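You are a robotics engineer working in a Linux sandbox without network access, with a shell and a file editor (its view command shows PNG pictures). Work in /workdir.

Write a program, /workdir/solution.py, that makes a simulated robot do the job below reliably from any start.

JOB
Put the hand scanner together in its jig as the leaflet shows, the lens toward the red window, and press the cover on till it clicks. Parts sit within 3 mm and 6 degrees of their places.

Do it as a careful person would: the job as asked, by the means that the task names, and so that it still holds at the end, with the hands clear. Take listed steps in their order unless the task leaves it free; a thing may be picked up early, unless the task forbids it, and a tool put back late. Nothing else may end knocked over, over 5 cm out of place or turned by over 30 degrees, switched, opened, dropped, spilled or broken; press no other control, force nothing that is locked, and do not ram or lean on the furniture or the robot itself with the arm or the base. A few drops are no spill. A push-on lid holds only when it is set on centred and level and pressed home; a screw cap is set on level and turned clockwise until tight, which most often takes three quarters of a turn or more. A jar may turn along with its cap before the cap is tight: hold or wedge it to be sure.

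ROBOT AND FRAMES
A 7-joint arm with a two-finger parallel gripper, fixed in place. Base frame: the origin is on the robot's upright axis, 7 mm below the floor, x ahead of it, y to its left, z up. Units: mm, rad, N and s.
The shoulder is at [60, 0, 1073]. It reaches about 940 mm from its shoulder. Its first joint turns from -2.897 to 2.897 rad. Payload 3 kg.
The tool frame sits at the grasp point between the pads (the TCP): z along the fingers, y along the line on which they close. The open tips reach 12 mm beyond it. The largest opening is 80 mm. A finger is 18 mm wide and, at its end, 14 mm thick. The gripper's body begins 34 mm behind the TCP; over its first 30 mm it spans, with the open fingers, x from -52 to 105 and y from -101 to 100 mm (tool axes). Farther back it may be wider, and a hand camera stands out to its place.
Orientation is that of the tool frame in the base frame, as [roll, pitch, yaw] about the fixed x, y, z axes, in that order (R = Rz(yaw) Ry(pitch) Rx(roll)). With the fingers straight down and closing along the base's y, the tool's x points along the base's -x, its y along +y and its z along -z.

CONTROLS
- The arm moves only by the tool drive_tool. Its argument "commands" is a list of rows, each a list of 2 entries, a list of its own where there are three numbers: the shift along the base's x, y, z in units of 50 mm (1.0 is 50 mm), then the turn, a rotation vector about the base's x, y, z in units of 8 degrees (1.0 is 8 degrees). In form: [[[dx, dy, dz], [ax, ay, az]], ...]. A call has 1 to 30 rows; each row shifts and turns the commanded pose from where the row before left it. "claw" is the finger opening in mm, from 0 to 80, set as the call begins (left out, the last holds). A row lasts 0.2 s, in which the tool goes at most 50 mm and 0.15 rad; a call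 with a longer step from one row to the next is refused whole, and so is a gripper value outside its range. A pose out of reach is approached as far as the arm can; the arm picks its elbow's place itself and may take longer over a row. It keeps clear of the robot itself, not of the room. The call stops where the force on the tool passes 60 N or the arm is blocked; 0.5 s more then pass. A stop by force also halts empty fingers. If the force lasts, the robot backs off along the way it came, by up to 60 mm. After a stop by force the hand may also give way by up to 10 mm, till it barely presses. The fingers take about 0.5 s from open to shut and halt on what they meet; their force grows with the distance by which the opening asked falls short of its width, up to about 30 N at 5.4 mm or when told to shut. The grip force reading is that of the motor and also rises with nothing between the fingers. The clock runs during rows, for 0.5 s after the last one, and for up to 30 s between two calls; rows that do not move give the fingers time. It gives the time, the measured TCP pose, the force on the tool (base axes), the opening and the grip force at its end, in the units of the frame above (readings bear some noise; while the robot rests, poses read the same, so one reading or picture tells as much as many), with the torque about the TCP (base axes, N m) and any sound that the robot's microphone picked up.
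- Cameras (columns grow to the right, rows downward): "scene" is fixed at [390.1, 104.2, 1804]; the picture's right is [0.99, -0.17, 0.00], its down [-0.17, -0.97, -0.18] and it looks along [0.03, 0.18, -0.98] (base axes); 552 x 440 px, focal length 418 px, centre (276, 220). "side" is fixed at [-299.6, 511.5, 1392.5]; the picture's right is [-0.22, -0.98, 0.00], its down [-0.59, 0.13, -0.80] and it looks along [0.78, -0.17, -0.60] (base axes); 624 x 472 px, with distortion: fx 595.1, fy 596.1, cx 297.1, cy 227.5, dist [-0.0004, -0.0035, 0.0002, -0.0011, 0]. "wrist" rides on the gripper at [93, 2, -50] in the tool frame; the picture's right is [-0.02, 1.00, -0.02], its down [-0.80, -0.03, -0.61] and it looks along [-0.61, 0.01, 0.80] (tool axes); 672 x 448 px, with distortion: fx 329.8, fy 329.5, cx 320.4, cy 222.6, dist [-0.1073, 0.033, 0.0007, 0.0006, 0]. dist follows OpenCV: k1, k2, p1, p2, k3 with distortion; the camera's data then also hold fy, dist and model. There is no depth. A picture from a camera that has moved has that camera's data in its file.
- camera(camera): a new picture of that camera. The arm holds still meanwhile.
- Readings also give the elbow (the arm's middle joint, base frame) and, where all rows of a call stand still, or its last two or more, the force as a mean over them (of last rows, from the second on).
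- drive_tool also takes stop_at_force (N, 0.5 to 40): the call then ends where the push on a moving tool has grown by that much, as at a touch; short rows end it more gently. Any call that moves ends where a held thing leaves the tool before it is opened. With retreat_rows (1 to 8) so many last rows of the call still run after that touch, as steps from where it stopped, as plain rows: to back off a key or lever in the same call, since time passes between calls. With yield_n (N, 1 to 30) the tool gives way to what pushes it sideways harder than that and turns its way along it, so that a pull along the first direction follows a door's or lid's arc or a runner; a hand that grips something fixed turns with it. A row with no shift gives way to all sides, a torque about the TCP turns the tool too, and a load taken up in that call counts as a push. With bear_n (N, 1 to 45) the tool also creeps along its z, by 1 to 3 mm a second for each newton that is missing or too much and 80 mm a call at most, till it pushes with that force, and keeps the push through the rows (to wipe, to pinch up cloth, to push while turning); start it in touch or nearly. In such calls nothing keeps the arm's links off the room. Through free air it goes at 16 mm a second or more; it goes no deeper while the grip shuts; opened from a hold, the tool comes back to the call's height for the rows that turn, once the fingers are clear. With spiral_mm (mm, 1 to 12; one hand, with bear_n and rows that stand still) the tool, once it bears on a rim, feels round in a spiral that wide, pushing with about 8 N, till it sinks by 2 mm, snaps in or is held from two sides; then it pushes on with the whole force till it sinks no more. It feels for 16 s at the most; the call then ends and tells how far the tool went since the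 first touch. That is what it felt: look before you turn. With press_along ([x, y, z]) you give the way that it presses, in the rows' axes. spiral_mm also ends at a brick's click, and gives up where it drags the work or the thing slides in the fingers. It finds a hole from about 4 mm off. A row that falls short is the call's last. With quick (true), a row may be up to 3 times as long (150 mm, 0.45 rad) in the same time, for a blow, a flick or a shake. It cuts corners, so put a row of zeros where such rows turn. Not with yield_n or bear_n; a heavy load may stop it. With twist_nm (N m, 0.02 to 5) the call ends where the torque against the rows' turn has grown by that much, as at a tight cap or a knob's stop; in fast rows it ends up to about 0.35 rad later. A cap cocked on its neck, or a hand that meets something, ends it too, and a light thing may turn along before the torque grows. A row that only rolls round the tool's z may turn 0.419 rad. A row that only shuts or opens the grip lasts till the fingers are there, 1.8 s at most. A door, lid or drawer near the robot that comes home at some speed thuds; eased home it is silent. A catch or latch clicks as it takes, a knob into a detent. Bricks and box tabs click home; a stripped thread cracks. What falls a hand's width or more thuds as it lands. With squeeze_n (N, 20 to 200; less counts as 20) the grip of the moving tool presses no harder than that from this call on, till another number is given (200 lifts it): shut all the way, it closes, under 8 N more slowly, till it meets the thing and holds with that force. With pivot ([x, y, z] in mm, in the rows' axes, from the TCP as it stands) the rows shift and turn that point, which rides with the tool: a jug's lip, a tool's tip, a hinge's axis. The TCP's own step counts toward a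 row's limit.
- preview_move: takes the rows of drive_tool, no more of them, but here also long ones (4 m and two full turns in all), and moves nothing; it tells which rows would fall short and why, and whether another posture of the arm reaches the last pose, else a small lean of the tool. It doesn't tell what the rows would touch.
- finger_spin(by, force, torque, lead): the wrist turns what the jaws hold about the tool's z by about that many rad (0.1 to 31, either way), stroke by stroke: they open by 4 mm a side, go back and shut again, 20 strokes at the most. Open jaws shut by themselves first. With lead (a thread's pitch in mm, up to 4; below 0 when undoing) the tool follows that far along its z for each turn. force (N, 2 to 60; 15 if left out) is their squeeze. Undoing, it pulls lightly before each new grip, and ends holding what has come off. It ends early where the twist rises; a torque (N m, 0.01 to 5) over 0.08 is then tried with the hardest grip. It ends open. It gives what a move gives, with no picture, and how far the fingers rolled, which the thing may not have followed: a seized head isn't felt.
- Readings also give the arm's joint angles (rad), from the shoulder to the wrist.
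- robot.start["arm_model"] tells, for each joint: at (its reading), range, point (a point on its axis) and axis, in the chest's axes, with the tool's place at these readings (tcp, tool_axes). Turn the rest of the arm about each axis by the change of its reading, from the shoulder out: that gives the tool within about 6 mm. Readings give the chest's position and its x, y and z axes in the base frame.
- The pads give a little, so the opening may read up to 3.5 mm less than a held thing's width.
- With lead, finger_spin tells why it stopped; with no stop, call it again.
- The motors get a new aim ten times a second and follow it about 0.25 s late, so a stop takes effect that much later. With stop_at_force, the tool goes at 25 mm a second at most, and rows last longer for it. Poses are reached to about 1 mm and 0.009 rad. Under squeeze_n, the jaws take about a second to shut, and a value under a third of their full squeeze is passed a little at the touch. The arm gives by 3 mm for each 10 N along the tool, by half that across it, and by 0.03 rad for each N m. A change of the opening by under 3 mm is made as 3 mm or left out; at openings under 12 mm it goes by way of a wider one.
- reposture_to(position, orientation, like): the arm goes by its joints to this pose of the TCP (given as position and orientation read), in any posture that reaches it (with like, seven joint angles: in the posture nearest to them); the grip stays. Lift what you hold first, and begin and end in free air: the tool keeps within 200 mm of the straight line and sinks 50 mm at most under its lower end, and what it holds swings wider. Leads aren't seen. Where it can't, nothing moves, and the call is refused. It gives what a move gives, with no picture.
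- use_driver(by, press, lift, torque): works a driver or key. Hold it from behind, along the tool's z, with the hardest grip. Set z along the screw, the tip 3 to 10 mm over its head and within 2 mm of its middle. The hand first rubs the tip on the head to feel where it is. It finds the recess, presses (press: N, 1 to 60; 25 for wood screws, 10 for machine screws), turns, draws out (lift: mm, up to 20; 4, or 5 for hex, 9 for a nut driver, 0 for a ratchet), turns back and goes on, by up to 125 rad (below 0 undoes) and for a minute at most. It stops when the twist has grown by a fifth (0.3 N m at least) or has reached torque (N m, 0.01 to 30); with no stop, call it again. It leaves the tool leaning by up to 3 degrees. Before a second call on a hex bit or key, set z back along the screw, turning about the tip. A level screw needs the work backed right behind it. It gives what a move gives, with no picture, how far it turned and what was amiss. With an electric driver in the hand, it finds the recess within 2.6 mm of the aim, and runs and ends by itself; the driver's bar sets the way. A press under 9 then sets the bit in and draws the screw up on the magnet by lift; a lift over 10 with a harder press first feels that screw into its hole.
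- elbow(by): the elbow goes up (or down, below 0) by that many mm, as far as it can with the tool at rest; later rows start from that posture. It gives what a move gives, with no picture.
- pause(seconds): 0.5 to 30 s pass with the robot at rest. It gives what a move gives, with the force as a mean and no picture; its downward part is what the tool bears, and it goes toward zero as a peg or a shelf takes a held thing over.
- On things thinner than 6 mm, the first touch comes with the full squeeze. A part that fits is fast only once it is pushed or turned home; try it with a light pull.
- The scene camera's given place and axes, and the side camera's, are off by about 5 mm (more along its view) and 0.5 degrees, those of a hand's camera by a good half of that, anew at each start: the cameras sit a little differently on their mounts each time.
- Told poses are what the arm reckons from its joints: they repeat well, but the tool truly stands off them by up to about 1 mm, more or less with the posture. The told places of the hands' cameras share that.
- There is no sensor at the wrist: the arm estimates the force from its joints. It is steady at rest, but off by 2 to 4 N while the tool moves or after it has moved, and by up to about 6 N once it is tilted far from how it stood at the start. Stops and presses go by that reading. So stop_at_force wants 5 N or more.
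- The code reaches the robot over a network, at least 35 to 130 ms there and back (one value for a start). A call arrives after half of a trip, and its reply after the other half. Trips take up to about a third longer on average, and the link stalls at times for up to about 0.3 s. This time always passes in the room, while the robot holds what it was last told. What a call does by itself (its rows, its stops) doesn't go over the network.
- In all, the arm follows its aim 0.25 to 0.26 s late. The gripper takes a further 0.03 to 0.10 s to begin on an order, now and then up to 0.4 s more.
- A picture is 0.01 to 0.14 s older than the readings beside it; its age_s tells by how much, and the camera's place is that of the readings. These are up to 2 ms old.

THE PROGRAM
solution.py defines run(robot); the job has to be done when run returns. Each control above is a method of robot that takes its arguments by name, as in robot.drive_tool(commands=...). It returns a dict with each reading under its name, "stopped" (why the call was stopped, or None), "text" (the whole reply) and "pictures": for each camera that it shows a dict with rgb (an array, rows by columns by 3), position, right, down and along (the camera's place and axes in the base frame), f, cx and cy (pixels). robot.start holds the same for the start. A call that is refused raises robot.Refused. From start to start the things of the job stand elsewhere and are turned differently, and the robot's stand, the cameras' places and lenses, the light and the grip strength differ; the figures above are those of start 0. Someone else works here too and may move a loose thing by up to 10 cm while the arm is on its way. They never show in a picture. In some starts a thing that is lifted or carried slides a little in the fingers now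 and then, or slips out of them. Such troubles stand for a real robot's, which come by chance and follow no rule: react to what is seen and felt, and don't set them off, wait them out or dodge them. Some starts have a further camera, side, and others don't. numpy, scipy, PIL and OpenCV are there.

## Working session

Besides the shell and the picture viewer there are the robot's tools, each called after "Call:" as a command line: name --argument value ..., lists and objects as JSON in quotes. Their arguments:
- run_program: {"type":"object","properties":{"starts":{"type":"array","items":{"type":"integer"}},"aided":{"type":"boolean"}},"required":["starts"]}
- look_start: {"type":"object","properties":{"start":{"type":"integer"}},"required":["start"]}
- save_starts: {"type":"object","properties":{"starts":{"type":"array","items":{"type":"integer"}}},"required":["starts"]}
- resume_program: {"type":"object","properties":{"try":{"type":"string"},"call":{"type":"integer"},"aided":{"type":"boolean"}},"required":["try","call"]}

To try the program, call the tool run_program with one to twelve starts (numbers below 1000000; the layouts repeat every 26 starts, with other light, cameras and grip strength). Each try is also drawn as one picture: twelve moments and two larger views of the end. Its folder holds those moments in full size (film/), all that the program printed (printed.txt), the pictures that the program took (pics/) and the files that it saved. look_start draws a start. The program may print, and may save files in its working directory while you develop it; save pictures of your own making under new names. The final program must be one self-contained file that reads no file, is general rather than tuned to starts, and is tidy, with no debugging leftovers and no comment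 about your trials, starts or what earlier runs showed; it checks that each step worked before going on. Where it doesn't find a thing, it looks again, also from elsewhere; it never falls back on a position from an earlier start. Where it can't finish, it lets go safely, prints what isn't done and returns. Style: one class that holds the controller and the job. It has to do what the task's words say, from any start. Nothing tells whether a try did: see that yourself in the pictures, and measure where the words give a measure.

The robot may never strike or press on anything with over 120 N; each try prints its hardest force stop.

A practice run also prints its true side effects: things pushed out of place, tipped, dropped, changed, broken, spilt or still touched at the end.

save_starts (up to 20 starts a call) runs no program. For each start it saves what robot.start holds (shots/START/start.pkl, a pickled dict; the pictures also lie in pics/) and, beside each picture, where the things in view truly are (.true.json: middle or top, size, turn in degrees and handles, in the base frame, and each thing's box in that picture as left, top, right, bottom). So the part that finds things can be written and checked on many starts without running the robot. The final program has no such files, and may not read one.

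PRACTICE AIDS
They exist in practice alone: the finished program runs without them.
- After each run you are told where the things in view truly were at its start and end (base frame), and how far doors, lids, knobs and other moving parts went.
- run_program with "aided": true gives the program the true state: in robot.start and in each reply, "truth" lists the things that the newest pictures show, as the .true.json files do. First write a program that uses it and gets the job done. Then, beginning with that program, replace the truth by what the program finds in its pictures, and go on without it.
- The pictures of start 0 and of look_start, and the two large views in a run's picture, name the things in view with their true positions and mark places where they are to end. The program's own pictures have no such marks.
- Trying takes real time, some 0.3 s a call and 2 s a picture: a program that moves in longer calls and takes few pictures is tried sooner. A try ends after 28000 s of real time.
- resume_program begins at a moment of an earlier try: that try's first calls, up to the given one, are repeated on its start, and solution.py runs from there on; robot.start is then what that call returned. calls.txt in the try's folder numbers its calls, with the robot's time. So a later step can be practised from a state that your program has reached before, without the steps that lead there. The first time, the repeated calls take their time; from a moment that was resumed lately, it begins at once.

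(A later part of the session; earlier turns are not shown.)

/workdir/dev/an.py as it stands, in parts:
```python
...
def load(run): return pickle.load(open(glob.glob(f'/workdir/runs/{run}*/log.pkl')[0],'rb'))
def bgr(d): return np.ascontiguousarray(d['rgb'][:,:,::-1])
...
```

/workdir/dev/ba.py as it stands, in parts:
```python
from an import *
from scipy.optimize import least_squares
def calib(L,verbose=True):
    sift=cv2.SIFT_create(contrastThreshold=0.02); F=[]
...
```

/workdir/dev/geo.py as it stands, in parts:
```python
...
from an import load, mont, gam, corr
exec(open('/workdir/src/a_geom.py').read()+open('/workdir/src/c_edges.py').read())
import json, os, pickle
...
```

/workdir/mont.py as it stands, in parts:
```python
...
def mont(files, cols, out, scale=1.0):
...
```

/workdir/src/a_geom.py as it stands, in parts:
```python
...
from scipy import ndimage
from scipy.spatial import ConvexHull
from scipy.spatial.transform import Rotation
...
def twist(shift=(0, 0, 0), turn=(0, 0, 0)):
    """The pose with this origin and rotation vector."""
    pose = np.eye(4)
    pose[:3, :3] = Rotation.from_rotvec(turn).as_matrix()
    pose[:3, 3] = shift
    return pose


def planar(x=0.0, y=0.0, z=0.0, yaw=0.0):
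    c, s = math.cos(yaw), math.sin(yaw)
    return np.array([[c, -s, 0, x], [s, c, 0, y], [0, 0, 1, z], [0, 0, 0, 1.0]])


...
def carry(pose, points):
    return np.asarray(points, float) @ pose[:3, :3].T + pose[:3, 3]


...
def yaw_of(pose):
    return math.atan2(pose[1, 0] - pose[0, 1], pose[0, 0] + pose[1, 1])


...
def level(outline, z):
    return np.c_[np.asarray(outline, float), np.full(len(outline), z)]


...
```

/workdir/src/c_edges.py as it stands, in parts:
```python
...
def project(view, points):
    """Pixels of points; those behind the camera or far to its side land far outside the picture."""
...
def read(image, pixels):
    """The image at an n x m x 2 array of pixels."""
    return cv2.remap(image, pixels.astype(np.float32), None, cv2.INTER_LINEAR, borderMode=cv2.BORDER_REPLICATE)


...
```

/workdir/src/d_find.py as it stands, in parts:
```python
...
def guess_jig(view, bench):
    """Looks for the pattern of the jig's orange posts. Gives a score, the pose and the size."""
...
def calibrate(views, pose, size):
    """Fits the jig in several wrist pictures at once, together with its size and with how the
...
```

```bash
cd /workdir && cat src/b_draw.py src/c_edges.py src/d_find.py
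```

```text
# ---------------------------------------------------------------------------------- drawings
# At size 1, each standing on z = 0. The jig, the shell and the cover share their axes: x toward
# the window, y from the handle to the head.

OUTLINE = np.array([(68.5, 34.6), (68.5, 92.5), (-38.8, 92.5), (-56.2, 75.3), (-56.2, 49.9), (-43.4, 30.0),
                    (-69.1, -75.4), (-60.0, -86.0), (-34.8, -92.2), (-24.1, -83.9), (2.1, 21.1), (12.3, 34.4)])
HANDLE_YAW = math.radians(-13.8)
PLATE_TOP = 8.0
POSTS = [(69.4, 43.8, 14.3, 0), (69.4, 81.5, 14.3, 0), (57.6, 92.75, 12.8, 90), (-25.8, 92.75, 16.1, 90),
         (-57.5, 61.6, 15.3, 180), (-66.8, -61.5, 18.3, 166.3), (-48.0, -91.0, 15.8, 256.3),
         (-20.1, -72.6, 17.5, -13.9)]
SMALL = ('module', 'window', 'board', 'battery', 'trigger')
ORDER = ('shell', *SMALL, 'cover')


def jig_drawing():
    section = [(0, PLATE_TOP), (9.6, PLATE_TOP), (9.6, 23.7), (3.2, 23.7), (0, 18.8)]
    posts = [[carry(planar(x, y, 0, math.radians(facing)),
                    [(out, end * length / 2, z) for out, z in section for end in (-1, 1)])]
             for x, y, length, facing in POSTS]
    screws = [level(circle(x, y, 4.5, 12), PLATE_TOP + 0.3) for x, y in ((-74.7, 100.7), (71.6, -2.4), (71.4, -95.1))]
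    return [[prism(rectangle(-0.4, 0.2, 169.3, 216.4), 0.8, PLATE_TOP)], *posts], screws


def shell_drawing():
    rim = np.insert(OUTLINE, [1, 1, 10], [(68.5, 47.3), (68.5, 79.7), (-5.45, -9.17)], 0)
    heights = np.full(len(rim), 25.8)
    heights[[1, 12]] = 13.1, 10.9
    body = walls(rim, 3.3, 1.0, heights, draft=1.1)
    body += [prism(inset(OUTLINE, 3.8)[piece], 1.0, 3.0)
             for piece in ([0, 1, 2, 3, 4, 11], [4, 5, 10, 11], [5, 6, 7, 8, 9, 10])]
    body += walls(rectangle(27.7, 63.5, 44.8, 36.1), 2.1, 3.0, 15.3)
    body += walls(rectangle(60.0, 63.5, 10.4, 47.8), 1.8, 3.0, 14.3)
    body += walls(rectangle(-38.0, -44.5, 27.5, 78.1, HANDLE_YAW), 1.7, 3.0, 15.3)
    for x, y, radius, top, pin, tip in ((-32.5, 74.3, 4.4, 21.6, 1.4, 30.0), (-6.7, 74.3, 4.4, 21.6, 1.4, 30.0),
                                        (-18.4, 17.1, 5.4, 11.7, 2.0, 25.4)):
        body += [prism(circle(x, y, radius, 12), 3.0, top), prism(circle(x, y, pin, 8), top, tip)]
    body.append(prism(circle(-19.6, 50.6, 4.4, 12), 3.0, 21.6))
    tabs = [[prism(rectangle(x, y, length, 2.9, math.radians(facing)), 16.9, 32.2)]
            for x, y, length, facing in ((-17.5, 87.75, 17.4, 0), (47.2, 87.75, 13.4, 0), (47.2, 39.3, 13.4, 0),
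                                         (-51.4, 62.5, 15.8, 90), (-60.0, -59.1, 18.5, 76.3),
                                         (-25.1, -67.7, 15.4, 76.0))]
    return [body, *tabs], []


def cover_drawing():
    body = [np.vstack([level(OUTLINE[piece], 1.0), level(inset(OUTLINE, 1.2)[piece], 24.8)])
            for piece in ([0, 1, 2, 3, 4, 11], [4, 5, 10, 11], [5, 6, 7, 8, 9, 10])]
    ribs = [carry(planar(-28.7, -7.0, 0, HANDLE_YAW), level(rectangle(0, -8.6 * i, 28.1, 3.6), 26.1))
            for i in range(9)]
    return [body], [level(rectangle(19.5, 65.0, 47.7, 13.2), 24.9), *ribs]


def module_drawing():
    lens = prism(circle(0, 25.1, 9.5), 17.95, 23.6)[:, [2, 0, 1]]
    arrow = [(-11.4, -2.5), (1.5, -2.5), (1.5, -8.2), (12.5, 0), (1.5, 8.2), (1.5, 2.5), (-11.4, 2.5)]
    return ([[prism(rectangle(0, 0, 35.9, 27.3), 0.6, 38.4)], [lens]],
            [level(rectangle(0, 0, 29.9, 21.3), 39.2), level(arrow, 39.2)])


def board_drawing():
    chips = [(0, 12.9, 11.2, 6.9), (-13.4, -9.6, 7.9, 11.1), (13.0, -1.7, 4.7, 9.8), (14.1, -12.9, 6.7, 6.7)]
    return ([[prism(rectangle(0, 0, 39.1, 36.7), 0.5, 2.2)], [prism(circle(0, -2.2, 7.3), 2.2, 17.1)]],
            [level(circle(x, 11.8, 2.7, 10), 2.2) for x in (-12.9, 12.9)]
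            + [level(rectangle(*chip), 3.3) for chip in chips] + [level(circle(0, -2.2, 1.4, 8), 17.2)])


def trigger_drawing():
    blade = [(0.9, 4.2), (28.6, 4.7), (31.5, -18.0), (8.6, -18.1)]
    return [[prism(circle(0, 0, 7.0), 0.6, 26.8), prism(blade, 0.6, 26.8)]], [level(circle(0, 0, 2.5, 10), 26.8)]


def make_shapes(size):
    drawings = {'jig': jig_drawing(), 'shell': shell_drawing(), 'cover': cover_drawing(),
                'module': module_drawing(), 'board': board_drawing(), 'trigger': trigger_drawing(),
                'battery': ([[rounded_box((20.3, 70.4, 39.0), 3.4) + [0, 0, 0.5]]], []),
                'window': ([[prism(rectangle(0, 0, 3.0, 40.5), 0.2, 40.7)]], [])}
    return {name: make_shape([[size * block for block in body] for body in bodies],
                             [size * line for line in prints], 1.5 if name in SMALL else 2.2)
            for name, (bodies, prints) in drawings.items()}


FINGER = make_shape([[prism(rectangle(0, 7, 23, 19), -11, 14),
                      np.vstack([level(rectangle(0, 9, 24, 18), -10), level(rectangle(0, 17, 30, 30), -45)])]])


# ---------------------------------------------------------------------------------- pictures

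def make_view(picture):
    told = np.eye(4)
    axes = np.array([picture['right'], picture['down'], picture['along']], float).T
    told[:3, :3] = Rotation.from_matrix(axes).as_matrix()
    told[:3, 3] = picture['position']
    lens = np.array([[picture['f'], 0, picture['cx']],
                     [0, picture.get('fy', picture['f']), picture['cy']], [0, 0, 1.0]])
    return Record(image=cv2.GaussianBlur(picture['rgb'].astype(np.float32), (0, 0), 0.6), told=told,
                  pose=told, lens=lens, bend=np.array(picture.get('dist', np.zeros(5)), float), screens=[])


def project(view, points):
    """Pixels of points; those behind the camera or far to its side land far outside the picture."""
    local = (np.asarray(points, float) - view.pose[:3, 3]) @ view.pose[:3, :3]
    depth = np.maximum(local[..., 2], 1e-3)
    x, y = local[..., 0] / depth, local[..., 1] / depth
    k1, k2, p1, p2, k3 = view.bend
    r = np.minimum(x * x + y * y, 4.0)
    gain = 1 + r * (k1 + r * (k2 + r * k3))
    x, y = np.clip(x, -9, 9), np.clip(y, -9, 9)
    u = x * gain + 2 * p1 * x * y + p2 * (r + 2 * x * x)
    v = y * gain + 2 * p2 * x * y + p1 * (r + 2 * y * y)
    return np.stack([view.lens[0, 0] * u + view.lens[0, 2], view.lens[1, 1] * v + view.lens[1, 2]], -1)


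def sight_lines(view, pixels):
    flat = cv2.undistortPointsIter(np.asarray(pixels, float).reshape(-1, 1, 2), view.lens, view.bend,
                                   None, None, (3, 30, 1e-8)).reshape(-1, 2)
    return unit(np.c_[flat, np.ones(len(flat))]) @ view.pose[:3, :3].T


def on_level(view, pixels, z):
    rays, eye = sight_lines(view, pixels), view.pose[:3, 3]
    return eye + rays * ((z - eye[2]) / np.minimum(rays[:, 2:], -1e-3))


def in_picture(view, pixels, margin=3):
    rows, columns = view.image.shape[:2]
    return ((pixels >= margin) & (pixels <= [columns - 1 - margin, rows - 1 - margin])).all(-1)


def read(image, pixels):
    """The image at an n x m x 2 array of pixels."""
    return cv2.remap(image, pixels.astype(np.float32), None, cv2.INTER_LINEAR, borderMode=cv2.BORDER_REPLICATE)


def silhouette(view, shape, pose):
    mask = np.zeros(view.image.shape[:2], np.uint8)
    for block in shape.blocks:
        pixels = np.round(project(view, carry(pose, block)) * 8).astype(np.int32)
        cv2.fillConvexPoly(mask, cv2.convexHull(pixels), 1, shift=3)
    return mask > 0


# ------------------------------------------------------------------------------ edge fitting

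def seen_edges(view, shape, pose, others=()):
    """The edge points of a shape that show in a view, each with its pixel, the way across the
    edge there, and the pixels it goes that way for each mm that the point moves."""
    eye = view.pose[:3, 3]
    toward = unit(carry(inverse(pose), eye) - shape.points)
    left, right = (toward * shape.left).sum(1), (toward * shape.right).sum(1)
    index = np.flatnonzero((left * right < 0) | (shape.sharp & (np.minimum(left, right) > 0.12)))
    index = index[in_picture(view, project(view, carry(pose, shape.points[index])))]
    for screen, place in [(shape, pose), *view.screens, *others]:
        index = index[~hidden_by(screen, place, eye, carry(pose, shape.points[index]))]
    points = carry(pose, shape.points[index])
    pixels = project(view, points)
    slopes = np.stack([project(view, points + 0.1 * axis) - pixels for axis in np.eye(3)], -1) * 10
    along = np.einsum('nij,nj->ni', slopes, shape.tangents[index] @ pose[:3, :3].T)
    across = unit(along)[:, ::-1] * [1, -1]
    return Record(view=view, points=points, pixels=pixels, across=across,
                  index=index,  # DEV
                  weight=np.minimum(np.linalg.norm(along, axis=1) / 2, 1),
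                  pull=np.einsum('ni,nij->nj', across, slopes))


def edge_profiles(edges, reach):
    """How much of an edge, from 0 to 1, lies at each half pixel across each edge point, and
    exactly where."""
    steps = np.arange(-2 * reach - 2, 2 * reach + 3) / 2
    line = edges.pixels[:, None] + steps[None, :, None] * edges.across[:, None]
    along = (edges.across[:, ::-1] * [1, -1])[:, None]
    colour = sum(read(edges.view.image, line + side * along) for side in (-1.3, 0, 1.3)) / 3
    change = colour[:, 2:] - colour[:, :-2]
    grey = change.mean(2)
    slope = np.sqrt(grey ** 2 + 4 * ((change - grey[..., None]) ** 2).mean(2))
    slope = ndimage.gaussian_filter1d(slope, 0.8, axis=1)
    before, here, after = slope[:, :-2], slope[:, 1:-1], slope[:, 2:]
    contrast = here / (colour[:, 2:-2].mean(2) + 25)
    rival = ndimage.maximum_filter1d(here, 11, axis=1)
    peak = (here > before) & (here >= after) & (here > 0.3 * rival)
    strength = peak * contrast ** 2 / (contrast ** 2 + 0.025 ** 2) * (0.7 + 0.3 * np.minimum(contrast / 0.15, 1))
    exact = steps[2:-2] + 0.25 * np.clip((after - before) / np.maximum(2 * here - before - after, 1e-6), -1, 1)
    return strength, exact


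def nearest_edges(edges, spread):
    """For each edge point, how far off the likeliest edge in the picture is, and its strength."""
    strength, exact = edge_profiles(edges, math.ceil(2 * spread) + 1)
    best = (strength * np.exp(-0.5 * (exact / spread) ** 2)).argmax(1)
    rows = np.arange(len(best))
    return exact[rows, best], strength[rows, best]


def twist_rows(edges, origin):
    return np.c_[edges.pull, np.cross(edges.points - origin, edges.pull)]


def edges_in(views, shape, pose, others):
    found = [seen_edges(view, shape, pose, others) for view in views]
    return [edges for edges in found if len(edges.points) >= 5]


def best_nudge(views, shape, pose, nudges, others=(), blur=1.0):
    """The pose after that one of the small twists which lays most of the drawing on edges."""
    score = np.zeros(len(nudges))
    for edges in edges_in(views, shape, pose, others):
        moves = twist_rows(edges, pose[:3, 3])
        keep = slice(None, None, 1 + len(moves) // 350)
        offsets = moves[keep].astype(np.float32) @ nudges.T.astype(np.float32)
        reach = int(min(np.abs(offsets).max() + 2, 60))
        strength = edge_profiles(edges, reach)[0][keep] * edges.weight[keep, None]
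        strength = ndimage.gaussian_filter1d(strength, 2 * blur, axis=1, mode='constant')
        columns = np.clip(np.rint(2 * offsets).astype(int) + 2 * reach, 0, 4 * reach)
        score += np.take_along_axis(strength, columns, 1).sum(0)
    best = nudges[score.argmax()] if score.any() else np.zeros(6)
    return nudged(pose, best[:3], best[3:])


def fit_pose(views, shape, pose, slack, others=(), prior=None, spreads=(2.5, 1.8, 1.2, 1.0, 0.8)):
    """Draws the pose onto the nearest edges. slack tells how far it is likely to be from the
    prior, along and about the base's axes. Gives the pose and the share of edges that match."""
    prior = pose if prior is None else prior
    stiffness = np.diag(1 / np.square(slack)) if np.ndim(slack) == 1 else np.linalg.inv(slack)
    match = 0.0
    for spread in spreads:
        normal = stiffness.copy()
        drive = stiffness @ np.r_[prior[:3, 3] - pose[:3, 3], turn_between(pose, prior)]
        hits, total = 0.0, 8.0
        for edges in edges_in(views, shape, pose, others):
            offset, strength = nearest_edges(edges, spread)
            trust = edges.weight * strength / (1 + (offset / spread) ** 2) ** 2
            rows = twist_rows(edges, pose[:3, 3])
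            normal += (rows.T * trust) @ rows
            drive += rows.T @ (trust * offset)
            hits += (edges.weight * strength * np.exp(-0.5 * offset ** 2)).sum()
            total += edges.weight.sum()
        step = np.linalg.solve(normal, drive)
        pose, match = nudged(pose, step[:3], step[3:]), hits / total
    return pose, match


# ----------------------------------------------------------------------------------- finding

def guess_jig(view, bench):
    """Looks for the pattern of the jig's orange posts. Gives a score, the pose and the size."""
    logs = np.log(view.image + 6)
    warmth = logs[..., 0] - logs[..., 2]
    span = int(45 * view.lens[0, 0] / (view.pose[2, 3] - bench)) | 1
    warmth = cv2.morphologyEx(warmth, cv2.MORPH_TOPHAT, np.ones((span, span), np.uint8))
    labels, count = ndimage.label((warmth > 0.6) & (logs[..., 0] > logs[..., 1] + 0.1))
    index = np.arange(1, count + 1)
    index = index[ndimage.sum_labels(labels > 0, labels, index) > (span / 7) ** 2]
    best = (0.0, None, None)
    if len(index) < 4:
        return best
    middles = np.array(ndimage.center_of_mass(labels > 0, labels, index))[:, ::-1]
    spots = on_level(view, middles, bench + 16) @ [1, 1j, 0]
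    pattern = np.array([complex(x, y) + 4.8 * np.exp(1j * math.radians(facing)) for x, y, _, facing in POSTS])
    for a, b in itertools.combinations(range(len(pattern)), 2):
        turns = (spots[None] - spots[:, None]) / (pattern[b] - pattern[a])
        first, second = np.nonzero((np.abs(turns) > 0.76) & (np.abs(turns) < 1.12))
        if abs(pattern[b] - pattern[a]) < 80 or not len(first):
            continue
        turns = turns[first, second]
        origins = spots[first] - turns * pattern[a]
        misses = np.abs((origins[:, None] + turns[:, None] * pattern)[..., None] - spots).min(2)
        scores = np.exp(-0.5 * (misses / 5) ** 2).sum(1)
        top = scores.argmax()
        if scores[top] > best[0]:
            best = (scores[top], planar(origins[top].real, origins[top].imag, bench, np.angle(turns[top])),
                    abs(turns[top]))
    return best


def calibrate(views, pose, size):
    """Fits the jig in several wrist pictures at once, together with its size and with how the
    camera truly sits on its bracket. Gives these three and the share of edges that match."""
    bodies, prints = jig_drawing()
    slack = np.array([30, 30, 30, 0.3, 0.1] + [3] * 3 + [0.005] * 3)
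    mount, match = np.zeros(6), 0.0
    for spread in (8, 8, 6, 6, 4, 4, 3, 2, 1.5, 1.2, 1, 1):
        shape = make_shape([[size * block for block in body] for body in bodies], [size * line for line in prints], 2.2)
        normal, drive = np.diag(1 / slack ** 2), np.r_[np.zeros(5), -mount] / slack ** 2
        hits, total = 0.0, 1.0
        for edges in edges_in(views, shape, pose, ()):
            offset, strength = nearest_edges(edges, spread)
            trust = edges.weight * strength / (1 + (offset / spread) ** 2) ** 2
            camera = -twist_rows(edges, edges.view.pose[:3, 3]) @ np.kron(np.eye(2), edges.view.pose[:3, :3])
            rows = np.c_[twist_rows(edges, pose[:3, 3])[:, [0, 1, 2, 5]],
                         (edges.pull * (edges.points - pose[:3, 3])).sum(1) / size, camera]
            normal += (rows.T * trust) @ rows
            drive += rows.T @ (trust * offset)
            hits += (edges.weight * strength * np.exp(-0.5 * offset ** 2)).sum()
            total += edges.weight.sum()
        step = np.linalg.solve(normal, drive)
        pose, mount = nudged(pose, step[:3], (0, 0, step[3])), mount + step[5:]
        size, match = float(np.clip(size + step[4], 0.7, 1.2)), hits / total
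        for view in views:
            view.pose = view.told @ twist(mount[:3], mount[3:])
    return pose, size, twist(mount[:3], mount[3:]), match
```

```bash
cd /workdir && cat dev/base.py dev/e4.py dev/t2.py dev/t3.py dev/an.py; cat mont.py 2>/dev/null || cat dev/mont.py
```

```text
import math, pickle, time, os
import numpy as np, cv2
from scipy.spatial.transform import Rotation as Rot
NAMES={'lower scanner shell':'shell','silver scan module':'module','blue battery pack':'battery','red scanner window':'window','green circuit board':'board','teal scanner trigger':'trigger','scanner cover':'cover','scanner leaflet':'leaflet'}
def rz(a): return Rot.from_euler('z',a).as_matrix()
def ry(a): return Rot.from_euler('y',a).as_matrix()
def rx(a): return Rot.from_euler('x',a).as_matrix()
def wrap(a): return (a+math.pi)%(2*math.pi)-math.pi
DOWN=np.diag([-1.,1.,-1.])
class Dev:
    def __init__(s,robot):
        s.r=robot; s.st=robot.start; s.log=[]; s.truth={}; s.note(robot.start)
        s.cp=s.p.copy(); s.cR=s.R.copy()
        w=robot.start['pictures']['wrist']
        s.ct=s.R.T@(w['position']-s.p); s.cRt=s.R.T@np.array([w['right'],w['down'],w['along']]).T
    def note(s,o):
        if 'position' in o:
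            s.o=o; s.p=np.array(o['position'],float); s.R=Rot.from_euler('xyz',o['orientation']).as_matrix()
        t=o.get('truth')
        if t:
            for x in (t['things'] if isinstance(t,dict) else t):
                s.truth[NAMES.get(x['name'],x['name'])]=x
    def go(s,p,R=None,step=45.,**k):
        R=s.cR if R is None else R
        d=np.array(p,float)-s.cp; rv=Rot.from_matrix(R@s.cR.T).as_rotvec()
        n=max(1,int(math.ceil(max(np.linalg.norm(d)/step,np.linalg.norm(rv)/0.14))))
        row=[list(d/n/50),list(rv/n/math.radians(8))]
        left=n
        while left>0:
            m=min(left,30); left-=m
            o=s.r.drive_tool(commands=[row]*m,**k); s.note(o)
            if o['stopped']: print('stopped',o['stopped']); break
        s.cp=np.array(p,float); s.cR=R
        e=np.linalg.norm(s.p-s.cp); ea=np.linalg.norm(Rot.from_matrix(s.R@R.T).as_rotvec())
        if e>3 or ea>0.02 or o['stopped']:
            print('off',round(e,1),round(ea,3),[l for l in o['text'].split(chr(10)) if ':' not in l or 'reach' in l]); s.cp=s.p.copy(); s.cR=s.R.copy()
        return o
    def snap(s,cam='wrist',tag=''):
        o=s.r.camera(camera=cam); s.note(o)
        d=dict(o['pictures'][cam]); d.update(tag=tag,cam=cam,p=s.p.copy(),R=s.R.copy(),truth=dict(s.truth),grip=s.o['grip_width'],q=s.o['joint angles'])
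        s.log.append(d); return d
    def view(s,target,dist,head,tilt,tag='',**k):
        # camera looks at target along heading head, tilt from vertical
        a=math.atan2(-s.cRt[0,2],s.cRt[2,2])
        R=rz(head)@ry(a-tilt)@DOWN
        c=np.array(target,float)-R@s.cRt[:,2]*dist
        s.go(c-R@s.ct,R,**k); return s.snap('wrist',tag)
    def save(s): pickle.dump(s.log,open('log.pkl','wb'))
def run(robot):
    s=Dev(robot)
    try:
        sc,T,k=max((guess_jig(make_view(p),740) for p in robot.start['pictures'].values()),key=lambda g:g[0])
        h=yaw_of(T)+PI/2
        s.go(carry(T,(0,-120,330)),rz(h)@DOWN)
        for x in (-300,300,0): s.view(carry(T,(x,60,0)),400,h,0.5,'survey')
        for dh,t,d in ((0,0.2,240),(0,.95,220),(-1.3,0.65,210),(0,.65,210),(1.3,0.65,210),(2.6,0.65,210)):
            s.view(carry(T,(0,0,8)),d,h+dh,t,'jig')
        s.view(carry(T,(0,0,8)),260,h+1.3,.65,'x')
        for n in sorted(ORDER,key=lambda n:carry(inverse(T),s.truth[n]['centre'])[0]):
            c=np.array(s.truth[n]['centre']); q=carry(inverse(T),c); az=math.atan2(c[1],c[0]-60)
            s.go(carry(T,(carry(inverse(T),s.cp)[0],-20,170))); s.go(carry(T,(q[0],-20,170)),rz(h)@DOWN)
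            far=math.hypot(c[0]-60,c[1])>730
            s.view(c,250 if n in ('shell','cover') else 200,az if far else h,0.95 if far else .65,n)
        s.go(carry(T,(carry(inverse(T),s.cp)[0],-20,170)))
    finally: s.save()
import pickle,json,time,sys
from an import load,mont,gam
exec(''.join(open('/workdir/src/'+f).read() for f in ('a_geom.py','b_draw.py','c_edges.py','d_find.py')))
def mk(d):
    v=make_view(d); T=np.eye(4); T[:3,:3]=d['R']; T[:3,3]=d['p']
    v.screens=[(FINGER,T@planar(yaw=a)@planar(y=d['grip']/2)) for a in (0,PI)]; v.tool=T; v.tag=d['tag']; return v
if __name__=='__main__':
  out={}; ims=[]
  for s in range(12):
    L=pickle.load(open(f'/workdir/runs/008_start{s}/log.pkl','rb')); V=[mk(d) for d in L]; tr=L[-1]['truth']
    sc,T,k=guess_jig(V[2],740)
    T,k,M,m=calibrate(V[2:9],T,k); out[s]=(T,k,M)
    lf=carry(inverse(T),tr['leaflet']['centre']); ly=tr['leaflet']['yaw']-math.degrees(yaw_of(T))
    sw=carry(inverse(T),tr['light switch rocker']['centre']) if 'light switch rocker' in tr else np.zeros(3)
    print(s,f'{sc:.1f} m={m:.2f} k={k:.3f}/{tr["shell"]["size"][1]/185:.3f} z={T[2,3]:.1f}/{tr["shell"]["foot_top_z"][0]}',M[:3,3].round(1),'leaf',lf[0].round(),(lf[1]-tr['leaflet']['size'][1]/2).round(),round(ly,1),'gap',(lf[1]-tr['leaflet']['size'][1]/2-108.4*k).round(),tr['leaflet']['size'][0],'sw',sw.round())
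    xs,ys=np.arange(-620,620,2.),np.arange(400,-220,-2.); G=carry(T,np.stack([*np.meshgrid(xs,ys),np.zeros((len(ys),len(xs)))],-1)); acc=0;W=1e-9
    for v in V[:3]:
        v.pose=v.told@M; px=project(v,G); fm=sum(silhouette(v,a,b) for a,b in v.screens).astype(np.float32)
        w=in_picture(v,px)*(read(fm,px)<.01)*(300/np.linalg.norm(G-v.pose[:3,3],axis=-1))**16; acc=acc+read(v.image,px)*w[...,None]; W=W+w[...,None]
    ims.append(gam((acc/W)[:,:,::-1],.7))
  pickle.dump(out,open('cal008.pkl','wb')); mont(ims,3,'../v/a.png')
from t2 import *
def draw(v,items,z=3,g=.6,pad=10):
    im=gam(np.clip(v.image,0,255)[:,:,::-1],g); E=[seen_edges(v,s,T) for s,T in items]; px=np.vstack([e.pixels for e in E])
    lo=np.maximum(px.min(0)-pad,0).astype(int); hi=(px.max(0)+pad).astype(int)
    im=im[lo[1]:hi[1],lo[0]:hi[0]]
    if z>20: z=z/max(im.shape[:2])
    im=cv2.resize(im,None,fx=z,fy=z,interpolation=cv2.INTER_CUBIC)
    for q in (px-lo+.5)*z-.5: cv2.circle(im,tuple(np.round(q*8).astype(int).tolist()),6,(0,0,255),-1,cv2.LINE_AA,3)
    return im
if __name__=='__main__':
  C=pickle.load(open('cal008.pkl','rb')); ims=[]
  for s in range(12):
    L=pickle.load(open(f'/workdir/runs/008_start{s}/log.pkl','rb')); V=[mk(d) for d in L]; tr=L[-1]['truth']; T,k,M=C[s]
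    for v in V: v.pose=v.told@M
    S=make_shapes(k); o=[]
    for v in V[2:9]:
        T2,m=fit_pose([v],S['jig'],T,[5,5,5,1e-4,1e-4,.1]); o.append(f'{m:.2f} {gap(T,T2)[0]:.1f}')
    print(s,' | '.join(o))
    if s in (3,8): ims+=[draw(V[i],[(S['jig'],T)],z=620) for i in (3,5,7)]
  mont(ims,3,'../v/a.png')
import pickle, numpy as np, cv2, sys, math, glob
sys.path.insert(0,'/workdir')
from mont import mont
from scipy.spatial.transform import Rotation as Rot
def rz(a): return Rot.from_euler('z',a).as_matrix()
def load(run): return pickle.load(open(glob.glob(f'/workdir/runs/{run}*/log.pkl')[0],'rb'))
def bgr(d): return np.ascontiguousarray(d['rgb'][:,:,::-1])
def proj(d,P):
    Rm=np.array([d['right'],d['down'],d['along']]); q=(np.asarray(P,float)-d['position'])@Rm.T
    x=q[...,0]/q[...,2]; y=q[...,1]/q[...,2]
    k1,k2,p1,p2,k3=d.get('dist',[0]*5); r=x*x+y*y; g=1+k1*r+k2*r*r+k3*r**3
    return np.stack([d['f']*(x*g+2*p1*x*y+p2*(r+2*x*x))+d['cx'], d.get('fy',d['f'])*(y*g+p1*(r+2*y*y)+2*p2*x*y)+d['cy']],-1)
def gam(im,g=0.55): return (255*(im/255.)**g).astype(np.uint8)
def Kd(d): return np.array([[d['f'],0,d['cx']],[0,d.get('fy',d['f']),d['cy']],[0,0,1.]]), np.array(d.get('dist',[0]*5),float)
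def corr(d,h):
    e=dict(d); Rc=np.array([d['right'],d['down'],d['along']]).T
    e['position']=d['position']+Rc@h[:3]; R2=Rc@Rot.from_rotvec(h[3:6]).as_matrix()
    e['right'],e['down'],e['along']=R2.T; return e
def rays(d,uv):
    K,D=Kd(d); n=cv2.undistortPointsIter(np.asarray(uv,float).reshape(-1,1,2),K,D,None,None,(3,30,1e-9)).reshape(-1,2)
    r=np.c_[n,np.ones(len(n))]; return r/np.linalg.norm(r,axis=1,keepdims=True)
def ortho(d,o,R,xr,yr,z,res):
    xs=np.arange(xr[0],xr[1],res); ys=np.arange(yr[1],yr[0],-res)
    X,Y=np.meshgrid(xs,ys); P=np.stack([X,Y,np.full_like(X,z)],-1)@R.T+o
    uv=proj(d,P).astype(np.float32)
    return cv2.remap(bgr(d),uv[...,0],uv[...,1],cv2.INTER_CUBIC)
def grid(im,xr,yr,res,step=10):
    im=im.copy()
    for x in range(int(math.ceil(xr[0]/step)*step),int(xr[1]),step):
        for y in range(int(math.ceil(yr[0]/step)*step),int(yr[1]),step):
            cv2.drawMarker(im,(int(round((x-xr[0])/res)),int(round((yr[1]-y)/res))),(0,0,255),cv2.MARKER_CROSS,5)
        cv2.putText(im,str(x),(int((x-xr[0])/res)-10,12),0,.4,(0,0,200))
    for y in range(int(math.ceil(yr[0]/step)*step),int(yr[1]),step): cv2.putText(im,str(y),(0,int((yr[1]-y)/res)+4),0,.4,(0,0,200))
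    return im
import sys, cv2, numpy as np
def mont(files, cols, out, scale=1.0):
    ims=[cv2.imread(f) if isinstance(f,str) else f for f in files]
    if scale!=1: ims=[cv2.resize(i,None,fx=scale,fy=scale,interpolation=cv2.INTER_CUBIC if scale>1 else cv2.INTER_AREA) for i in ims]
    h=max(i.shape[0] for i in ims); w=max(i.shape[1] for i in ims)
    rows=(len(ims)+cols-1)//cols
    M=np.zeros((rows*h,cols*w,3),np.uint8)
    for k,i in enumerate(ims):
        M[k//cols*h:k//cols*h+i.shape[0],k%cols*w:k%cols*w+i.shape[1]]=i
    cv2.imwrite(out,M)
if __name__=='__main__':
    mont(sys.argv[4:],int(sys.argv[2]),sys.argv[1],float(sys.argv[3]))
```

```bash
cd /workdir && cat info.txt | head -60; python3 - <<'E'
import pickle,sys
sys.path.insert(0,'dev')
from an import *
L=pickle.load(open('runs/008_start3/log.pkl','rb'))
print([d['tag'] for d in L])
mont([bgr(d) for d in L[:9]],3,'v/a.png',0.9)
E
```

```text
0 [421.1, 241.0, 1073.1] [-3.142, 0.0, -3.142] 418.0 [ 390.1  104.2 1804. ]
     scanner shell [388, 549, 761] [119, 160, 28] 58.0 0 [747.0, 776.0] 
    er scan module [321, 704, 764] [36, 24, 33] 120.0 0 [747.0, 781.0] 
    e battery pack [209, 621, 764] [18, 61, 34] 11.0 0 [747.0, 782.0] 
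    scanner window [694, 178, 769] [3, 35, 35] 50.0 0 [751.0, 786.0] 
     circuit board [750, 72, 755] [33, 32, 15] 87.0 0 [747.0, 762.0] 
    canner trigger [633, 170, 759] [34, 22, 23] 177.0 0 [747.0, 770.0] 
    scanner cover [627, 303, 758] [119, 160, 22] -38.0 0 [747.0, 769.0] 
    canner leaflet [617, 581, 893] [423, 136, 292] -43.0 0 [747.0, 1039.0] 
    other: []
1 [438.3, 206.6, 991.2] [3.141, -0.002, 3.14] 440.9 [ 369.9  549.7 1787.6]
     scanner shell [501, 381, 750] [138, 185, 33] -47.0 0 [733.0, 766.0] 
    er scan module [49, 628, 753] [42, 28, 39] 83.0 0 [733.0, 772.0] 
    e battery pack [261, 788, 753] [20, 71, 40] -75.0 0 [733.0, 773.0] 
    scanner window [543, 252, 758] [3, 41, 41] 64.0 0 [738.0, 778.0] 
     circuit board [660, 462, 742] [39, 37, 17] -97.0 0 [733.0, 750.0] 
    canner trigger [704, 271, 747] [39, 25, 27] 54.0 0 [733.0, 760.0] 
    scanner cover [185, 618, 746] [138, 185, 26] -136.0 0 [733.0, 759.0] 
    other: ['shoelace pack', 'button tin', 'brown order box inner wall']
2 [351.4, 406.9, 1035.8] [3.141, 0.0, 3.141] 563.5 [ 733.6   -4.5 2103.7]
     scanner shell [406, 509, 752] [127, 171, 30] 35.0 0 [737.0, 767.0] 
    er scan module [297, 622, 755] [39, 26, 36] -92.0 0 [737.0, 773.0] 
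    e battery pack [375, 725, 755] [19, 66, 37] 33.0 0 [737.0, 774.0] 
    scanner window [589, 65, 760] [3, 38, 38] 24.0 0 [741.0, 779.0] 
     circuit board [670, 68, 745] [36, 34, 16] 70.0 0 [737.0, 753.0] 
    canner trigger [761, 93, 749] [36, 23, 25] 174.0 0 [737.0, 762.0] 
    scanner cover [582, 191, 749] [127, 171, 24] 97.0 0 [737.0, 761.0] 
    canner leaflet [644, 455, 887] [434, 140, 300] -58.0 0 [737.0, 1037.0] 
    other: []
3 [425.8, 15.4, 1076.5] [3.142, 0.0, -3.142] 435.1 [ 396.8   69.4 1748.7]
     scanner shell [654, 342, 755] [128, 172, 30] 100.0 0 [740.0, 770.0] 
    er scan module [769, 206, 758] [39, 26, 36] 46.0 0 [740.0, 776.0] 
    e battery pack [438, 768, 758] [19, 66, 37] -63.0 0 [740.0, 777.0] 
    scanner window [661, 211, 763] [3, 38, 38] 50.0 0 [744.0, 782.0] 
     circuit board [762, 140, 748] [36, 34, 16] 148.0 0 [740.0, 756.0] 
    canner trigger [266, 676, 752] [36, 23, 25] 131.0 0 [740.0, 765.0] 
    scanner cover [348, 575, 752] [128, 172, 24] -109.0 0 [740.0, 764.0] 
    other: ['button tin']
4 [430.0, 94.5, 1003.8] [-3.141, 0.0, -3.141] 604.4 [ 114.2  186.7 2110. ]
     scanner shell [367, 605, 761] [120, 161, 28] 44.0 0 [747.0, 776.0] 
    er scan module [384, 784, 764] [36, 24, 34] -169.0 0 [747.0, 781.0] 
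    e battery pack [780, 298, 764] [18, 62, 35] 1.0 0 [747.0, 782.0] 
    scanner window [586, 174, 769] [3, 35, 35] 50.0 0 [751.0, 786.0] 
     circuit board [694, 231, 755] [34, 32, 15] -92.0 0 [747.0, 762.0] 
    canner trigger [302, 756, 759] [34, 22, 23] 97.0 0 [747.0, 771.0] 
    scanner cover [530, 289, 758] [120, 161, 22] -64.0 0 [747.0, 770.0] 
    other: ['button tin', 'shoelace pack', 'brown order box inner wall']
5 [314.8, 463.3, 1079.4] [3.14, 0.0, 3.141] 570.5 [ 663.8  382.2 2100.6]
     scanner shell [154, 627, 761] [131, 177, 31] -39.0 0 [746.0, 777.0] 
    er scan module [655, 399, 764] [40, 27, 37] -1.0 0 [746.0, 783.0] 
    e battery pack [108, 788, 765] [20, 68, 38] -92.0 0 [746.0, 784.0] 
    scanner window [496, 293, 769] [3, 39, 39] 56.0 0 [750.0, 789.0] 
     circuit board [638, 335, 754] [37, 35, 16] 150.0 0 [746.0, 762.0] 
    canner trigger [37, 716, 758] [37, 24, 26] 136.0 0 [746.0, 771.0] 
    scanner cover [424, 396, 758] [131, 177, 25] -179.0 0 [746.0, 770.0] 
    canner leaflet [421, 669, 884] [400, 129, 276] -37.0 0 [746.0, 1022.0] 
    other: ['light switch rocker']
6 [13.7, 397.3, 1032.7] [3.14, 0.0, 3.142] 444.3 [ 257.   410.6 1857.3]
     scanner shell [283, 566, 755] [123, 166, 29] 15.0 0 [741.0, 770.0] 
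    er scan module [62, 700, 758] [38, 25, 35] -129.0 0 [740.0, 775.0] 
['survey', 'survey', 'survey', 'jig', 'jig', 'jig', 'jig', 'jig', 'jig', 'x', 'trigger', 'battery', 'cover', 'shell', 'window', 'module', 'board']
```

View /workdir/v/a.png

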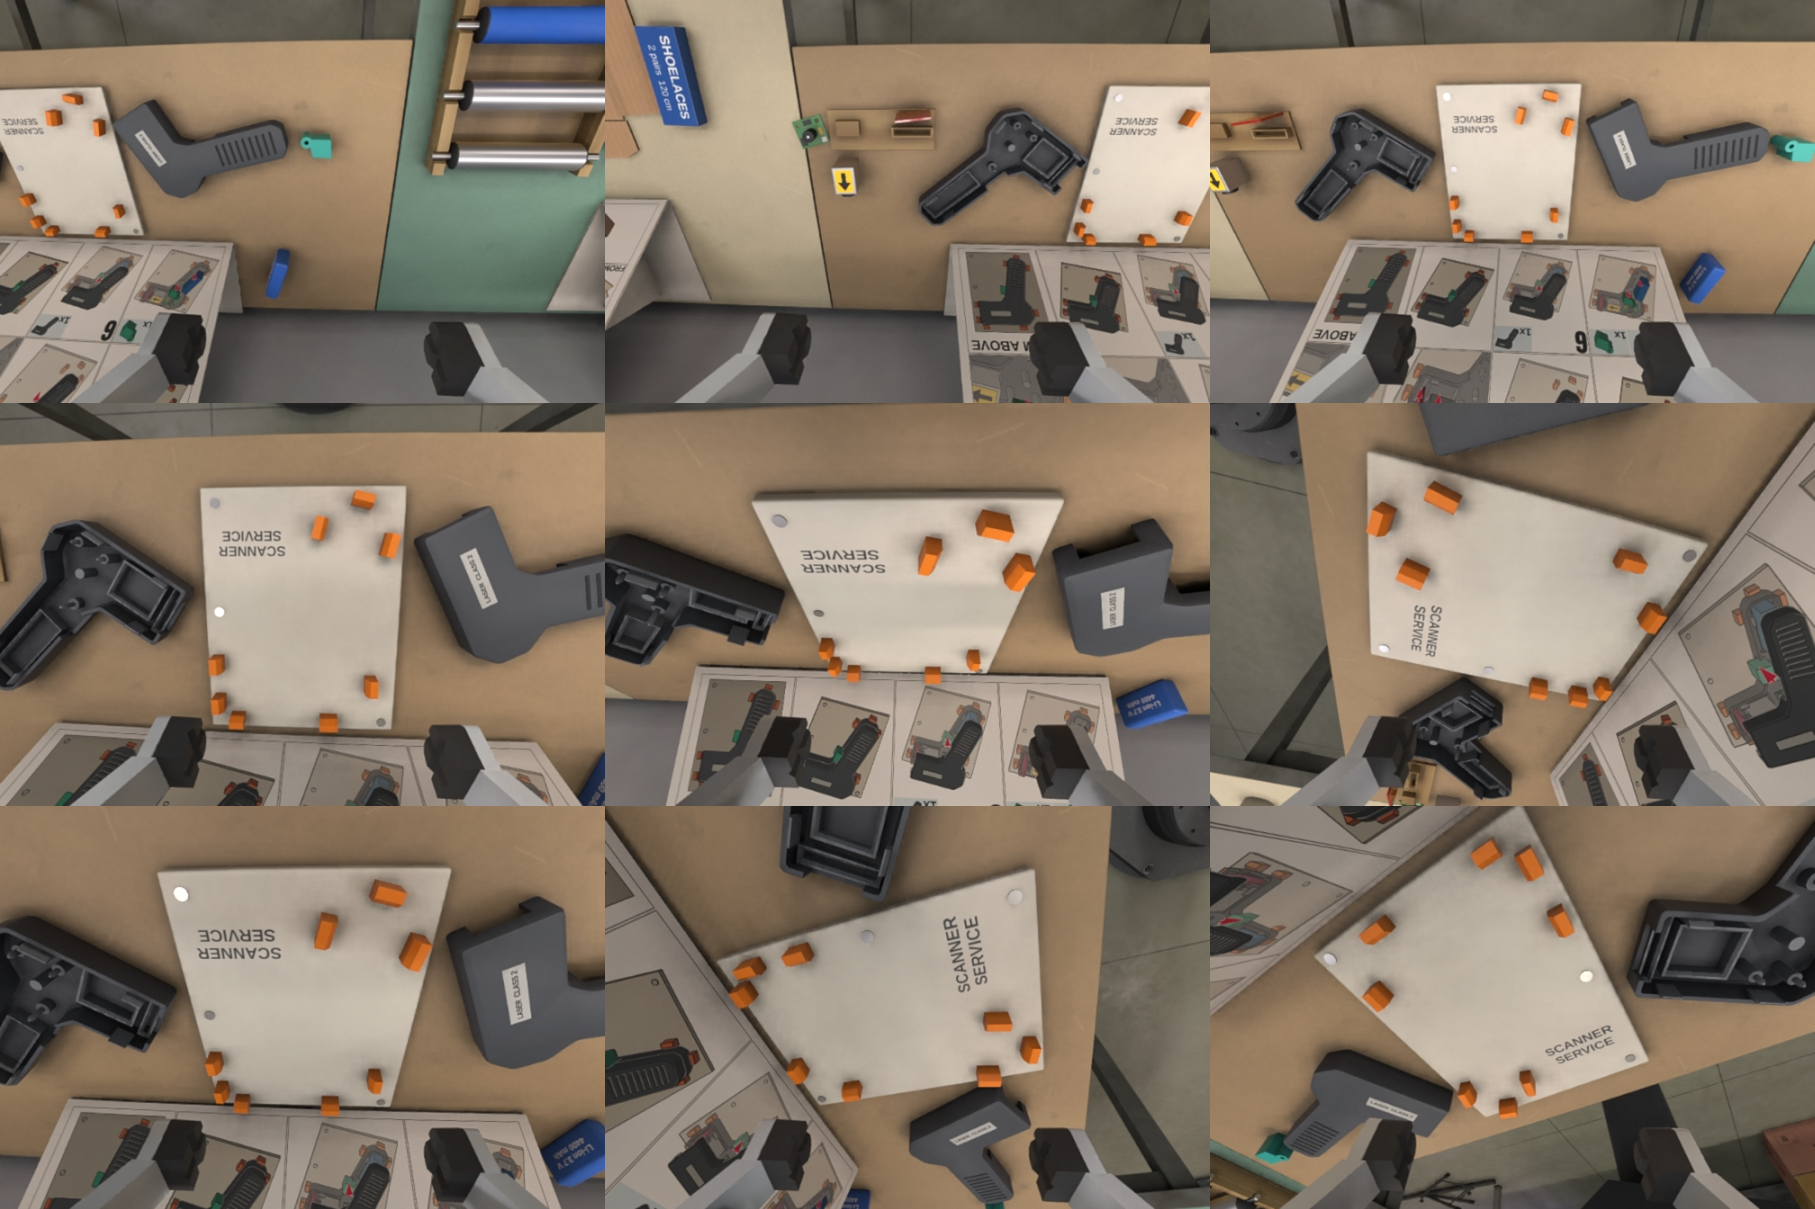

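```bash
cd /workdir && python3 - <<'E'
import re
s=open('src/d_find.py').read()
s=s.replace('''    """Looks for the pattern of the jig's orange posts. Gives a score, the pose and the size."""''','''    """Looks for the pattern of the jig's orange posts. Gives how many of them fit, the pose, the
    size, and the posts that were seen with their pixels."""''')
s=s.replace("    best = (0.0, None, None)\n","    best = Record(score=0.0)\n")
s=s.replace('''        misses = np.abs((origins[:, None] + turns[:, None] * pattern)[..., None] - spots).min(2)
        scores = np.exp(-0.5 * (misses / 5) ** 2).sum(1)
        top = scores.argmax()
        if scores[top] > best[0]:
            best = (scores[top], planar(origins[top].real, origins[top].imag, bench, np.angle(turns[top])),
                    abs(turns[top]))
    return best
''','''        misses = np.abs((origins[:, None] + turns[:, None] * pattern)[..., None] - spots)
        scores = np.exp(-0.5 * (misses.min(2) / 5) ** 2).sum(1)
        top = scores.argmax()
        if scores[top] > best.score:
            seen = misses[top].min(1) < 7
            best = Record(score=scores[top], size=abs(turns[top]), view=view,
                          pose=planar(origins[top].real, origins[top].imag, bench, np.angle(turns[top])),
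                          posts=level(np.c_[pattern.real, pattern.imag], 16)[seen],
                          pixels=middles[misses[top].argmin(1)[seen]])
    return best


def rough_calibration(guesses):
    """The jig's pose and size and the camera's shift on its bracket that suit all guesses."""
    def misses(values):
        pose, errors = planar(*values[:4]), [values[5:] / 5]
        for guess in guesses:
            guess.view.pose = guess.view.told @ twist(values[5:])
            errors.append((project(guess.view, carry(pose, values[4] * guess.posts)) - guess.pixels).ravel())
        return np.concatenate(errors)

    first = max(guesses, key=lambda guess: guess.score)
    values = least_squares(misses, [*first.pose[:3, 3], yaw_of(first.pose), first.size, 0, 0, 0],
                           loss='soft_l1', x_scale=[1, 1, 1, 0.01, 0.01, 1, 1, 1]).x
    return planar(*values[:4]), values[4], np.r_[values[5:], 0, 0, 0]
''')
s=s.replace("def calibrate(views, pose, size):","def calibrate(views, pose, size, mount):")
s=s.replace('''    mount, match = np.zeros(6), 0.0
    for spread in (8, 8, 6, 6, 4, 4, 3, 2, 1.5, 1.2, 1, 1):
''','''    for spread in (3, 3, 2, 2, 1.5, 1.2, 1, 1):
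        for view in views:
            view.pose = view.told @ twist(mount[:3], mount[3:])
''')
s=s.replace('''        for view in views:
            view.pose = view.told @ twist(mount[:3], mount[3:])
    return pose, size''','''    return pose, size''')
open('src/d_find.py','w').write(s)
s=open('src/a_geom.py').read()
s=s.replace("from scipy.spatial import ConvexHull","from scipy.optimize import least_squares\nfrom scipy.spatial import ConvexHull")
open('src/a_geom.py','w').write(s)
s=open('dev/t2.py').read()
s=s.replace('''    sc,T,k=guess_jig(V[2],740)
    T,k,M,m=calibrate(V[2:9],T,k)''','''    G=[guess_jig(v,740) for v in V[2:9]]; print([round(g.score,1) for g in G],end=' '); G=[g for g in G if g.score>3.8]; sc=0
    T0,k0,M0=rough_calibration(G); print(round(k0,3),round(T0[2,3],1),M0[:3].round(1))
    T,k,M,m=calibrate(V[2:9],T0,k0,M0)''')
open('dev/t2.py','w').write(s)
E
cd dev && time python3 t2.py && python3 t3.py
```

```text
[np.float64(7.9), np.float64(8.0), np.float64(4.0), np.float64(8.0), np.float64(8.0), np.float64(7.9), np.float64(7.9)] 0.875 746.6 [ 2.3  1.9 -0.6]
0 0.0 m=0.80 k=0.858/0.865 z=747.2/747.0 [3.3 3.1 2. ] leaf -39.0 104.0 0.8 gap 11.0 423.0 sw [246. 246. 453.]
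[np.float64(7.9), np.float64(8.0), np.float64(6.0), np.float64(8.0), np.float64(7.9), np.float64(7.9), np.float64(7.9)] 1.015 733.5 [2.  2.1 1.8]
1 0.0 m=0.69 k=1.002/1.000 z=733.9/733.0 [1.8 2.6 2.9] leaf -16.0 124.0 0.5 gap 16.0 403.0 sw [248. 245. 452.]
[np.float64(7.9), np.float64(8.0), np.float64(5.0), np.float64(8.0), np.float64(8.0), np.float64(7.9), np.float64(8.0)] 0.932 736.7 [1.6 1.8 1. ]
2 0.0 m=0.81 k=0.922/0.924 z=737.1/737.0 [0.3 2.4 1.8] leaf -1.0 113.0 -0.3 gap 13.0 434.0 sw [249. 242. 453.]
[np.float64(7.9), np.float64(7.9), np.float64(5.0), np.float64(7.9), np.float64(8.0), np.float64(7.8), np.float64(7.8)] 0.952 738.5 [  0.8  -4.  -11.8]
3 0.0 m=0.77 k=0.922/0.930 z=740.3/740.0 [ 0.4 -0.3 -7.8] leaf 15.0 110.0 -0.9 gap 10.0 441.0 sw [249. 243. 453.]
[np.float64(8.0), np.float64(8.0), np.float64(5.0), np.float64(8.0), np.float64(8.0), np.float64(6.2), np.float64(8.0)] 0.867 747.7 [-0.   1.7 -0.5]
4 0.0 m=0.79 k=0.861/0.870 z=747.8/747.0 [-0.6  1.7 -0.1] leaf 18.0 108.0 0.9 gap 15.0 433.0 sw [249. 242. 452.]
[np.float64(7.9), np.float64(8.0), np.float64(6.0), np.float64(7.9), np.float64(7.9), np.float64(7.8), np.float64(7.9)] 0.974 745.4 [ 0.4 -4.6 -3.2]
5 0.0 m=0.76 k=0.949/0.957 z=746.6/746.0 [ 0.8 -1.7 -0.3] leaf -3.0 118.0 0.3 gap 15.0 400.0 sw [248. 244. 451.]
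[np.float64(8.0), np.float64(8.0), np.float64(6.0), np.float64(7.9), np.float64(8.0), np.float64(7.9), np.float64(6.8)] 0.916 740.3 [ 0.7 -1.7  4.3]
6 0.0 m=0.75 k=0.891/0.897 z=741.5/741.0 [0.8 1.  7.9] leaf 61.0 126.0 1.2 gap 29.0 399.0 sw [249. 242. 451.]
[np.float64(8.0), np.float64(8.0), np.float64(6.0), np.float64(8.0), np.float64(8.0), np.float64(8.0), np.float64(8.0)] 0.914 744.5 [-1.2  0.3 -0.5]
7 0.0 m=0.80 k=0.908/0.914 z=744.8/745.0 [-2.1  0.3 -0.9] leaf -22.0 127.0 -0.1 gap 29.0 405.0 sw [249. 243. 452.]
[np.float64(8.0), np.float64(8.0), np.float64(6.0), np.float64(7.9), np.float64(8.0), np.float64(7.9), np.float64(7.9)] 0.899 745.4 [ 4.6 -2.8  0.6]
8 0.0 m=0.76 k=0.873/0.881 z=746.6/745.0 [ 3.8 -0.1  4.3] leaf -9.0 112.0 -1.2 gap 17.0 438.0 sw [248. 243. 451.]
[np.float64(7.9), np.float64(8.0), np.float64(6.0), np.float64(8.0), np.float64(7.9), np.float64(6.2), np.float64(7.9)] 0.927 734.3 [1.3 2.  1.3]
9 0.0 m=0.66 k=0.926/0.930 z=734.2/736.0 [-1.8  1.4  0.4] leaf -8.0 111.0 -0.8 gap 11.0 416.0 sw [255. 236. 455.]
[np.float64(8.0), np.float64(8.0), np.float64(6.0), np.float64(8.0), np.float64(8.0), np.float64(7.9), np.float64(7.9)] 0.994 741.8 [-2.6 -0.1 -1.9]
10 0.0 m=0.79 k=0.988/0.989 z=742.1/742.0 [-3.5  0.3 -2.1] leaf 10.0 114.0 -1.9 gap 6.0 433.0 sw [248. 242. 453.]
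[np.float64(8.0), np.float64(8.0), np.float64(5.0), np.float64(8.0), np.float64(7.9), np.float64(7.9), np.float64(7.9)] 0.959 738.0 [ 0.5  2.2 -2.1]
11 0.0 m=0.76 k=0.958/0.968 z=738.1/737.0 [-1.3  2.  -3.2] leaf 1.0 113.0 -0.4 gap 9.0 433.0 sw [252. 240. 452.]
0 0.88 0.3 | 0.89 0.4 | 0.82 0.2 | 0.79 0.3 | 0.79 0.2 | 0.75 0.2 | 0.80 0.2
1 0.80 0.7 | 0.81 0.3 | 0.73 0.3 | 0.74 0.5 | 0.78 0.5 | 0.67 0.2 | 0.79 1.2
2 0.85 0.1 | 0.88 0.1 | 0.80 0.1 | 0.76 0.3 | 0.77 0.1 | 0.77 0.2 | 0.85 0.1
3 0.85 0.2 | 0.89 0.3 | 0.78 0.4 | 0.75 0.4 | 0.76 0.3 | 0.74 0.5 | 0.84 0.0
4 0.86 0.4 | 0.88 0.3 | 0.79 0.2 | 0.74 0.2 | 0.77 0.1 | 0.77 0.3 | 0.79 0.3
5 0.85 0.3 | 0.87 0.2 | 0.76 0.2 | 0.71 0.3 | 0.75 0.3 | 0.71 0.1 | 0.77 0.3
6 0.84 0.3 | 0.86 0.1 | 0.73 0.3 | 0.71 0.2 | 0.77 0.1 | 0.72 0.3 | 0.79 0.3
7 0.90 0.1 | 0.90 0.2 | 0.79 0.5 | 0.78 0.1 | 0.80 0.2 | 0.75 0.1 | 0.84 0.3
8 0.88 0.6 | 0.89 0.6 | 0.77 0.3 | 0.77 0.6 | 0.77 0.2 | 0.73 0.3 | 0.80 0.5
9 0.87 0.2 | 0.86 0.5 | 0.69 1.9 | 0.76 0.9 | 0.75 0.3 | 0.78 0.4 | 0.76 1.3
10 0.86 0.2 | 0.89 0.2 | 0.78 0.1 | 0.74 0.2 | 0.84 0.7 | 0.72 0.1 | 0.84 0.2
11 0.81 0.4 | 0.86 0.3 | 0.78 0.2 | 0.73 0.3 | 0.74 0.2 | 0.70 0.2 | 0.84 0.2
real	0m6.123s
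user	0m6.162s
sys	0m0.184s
```

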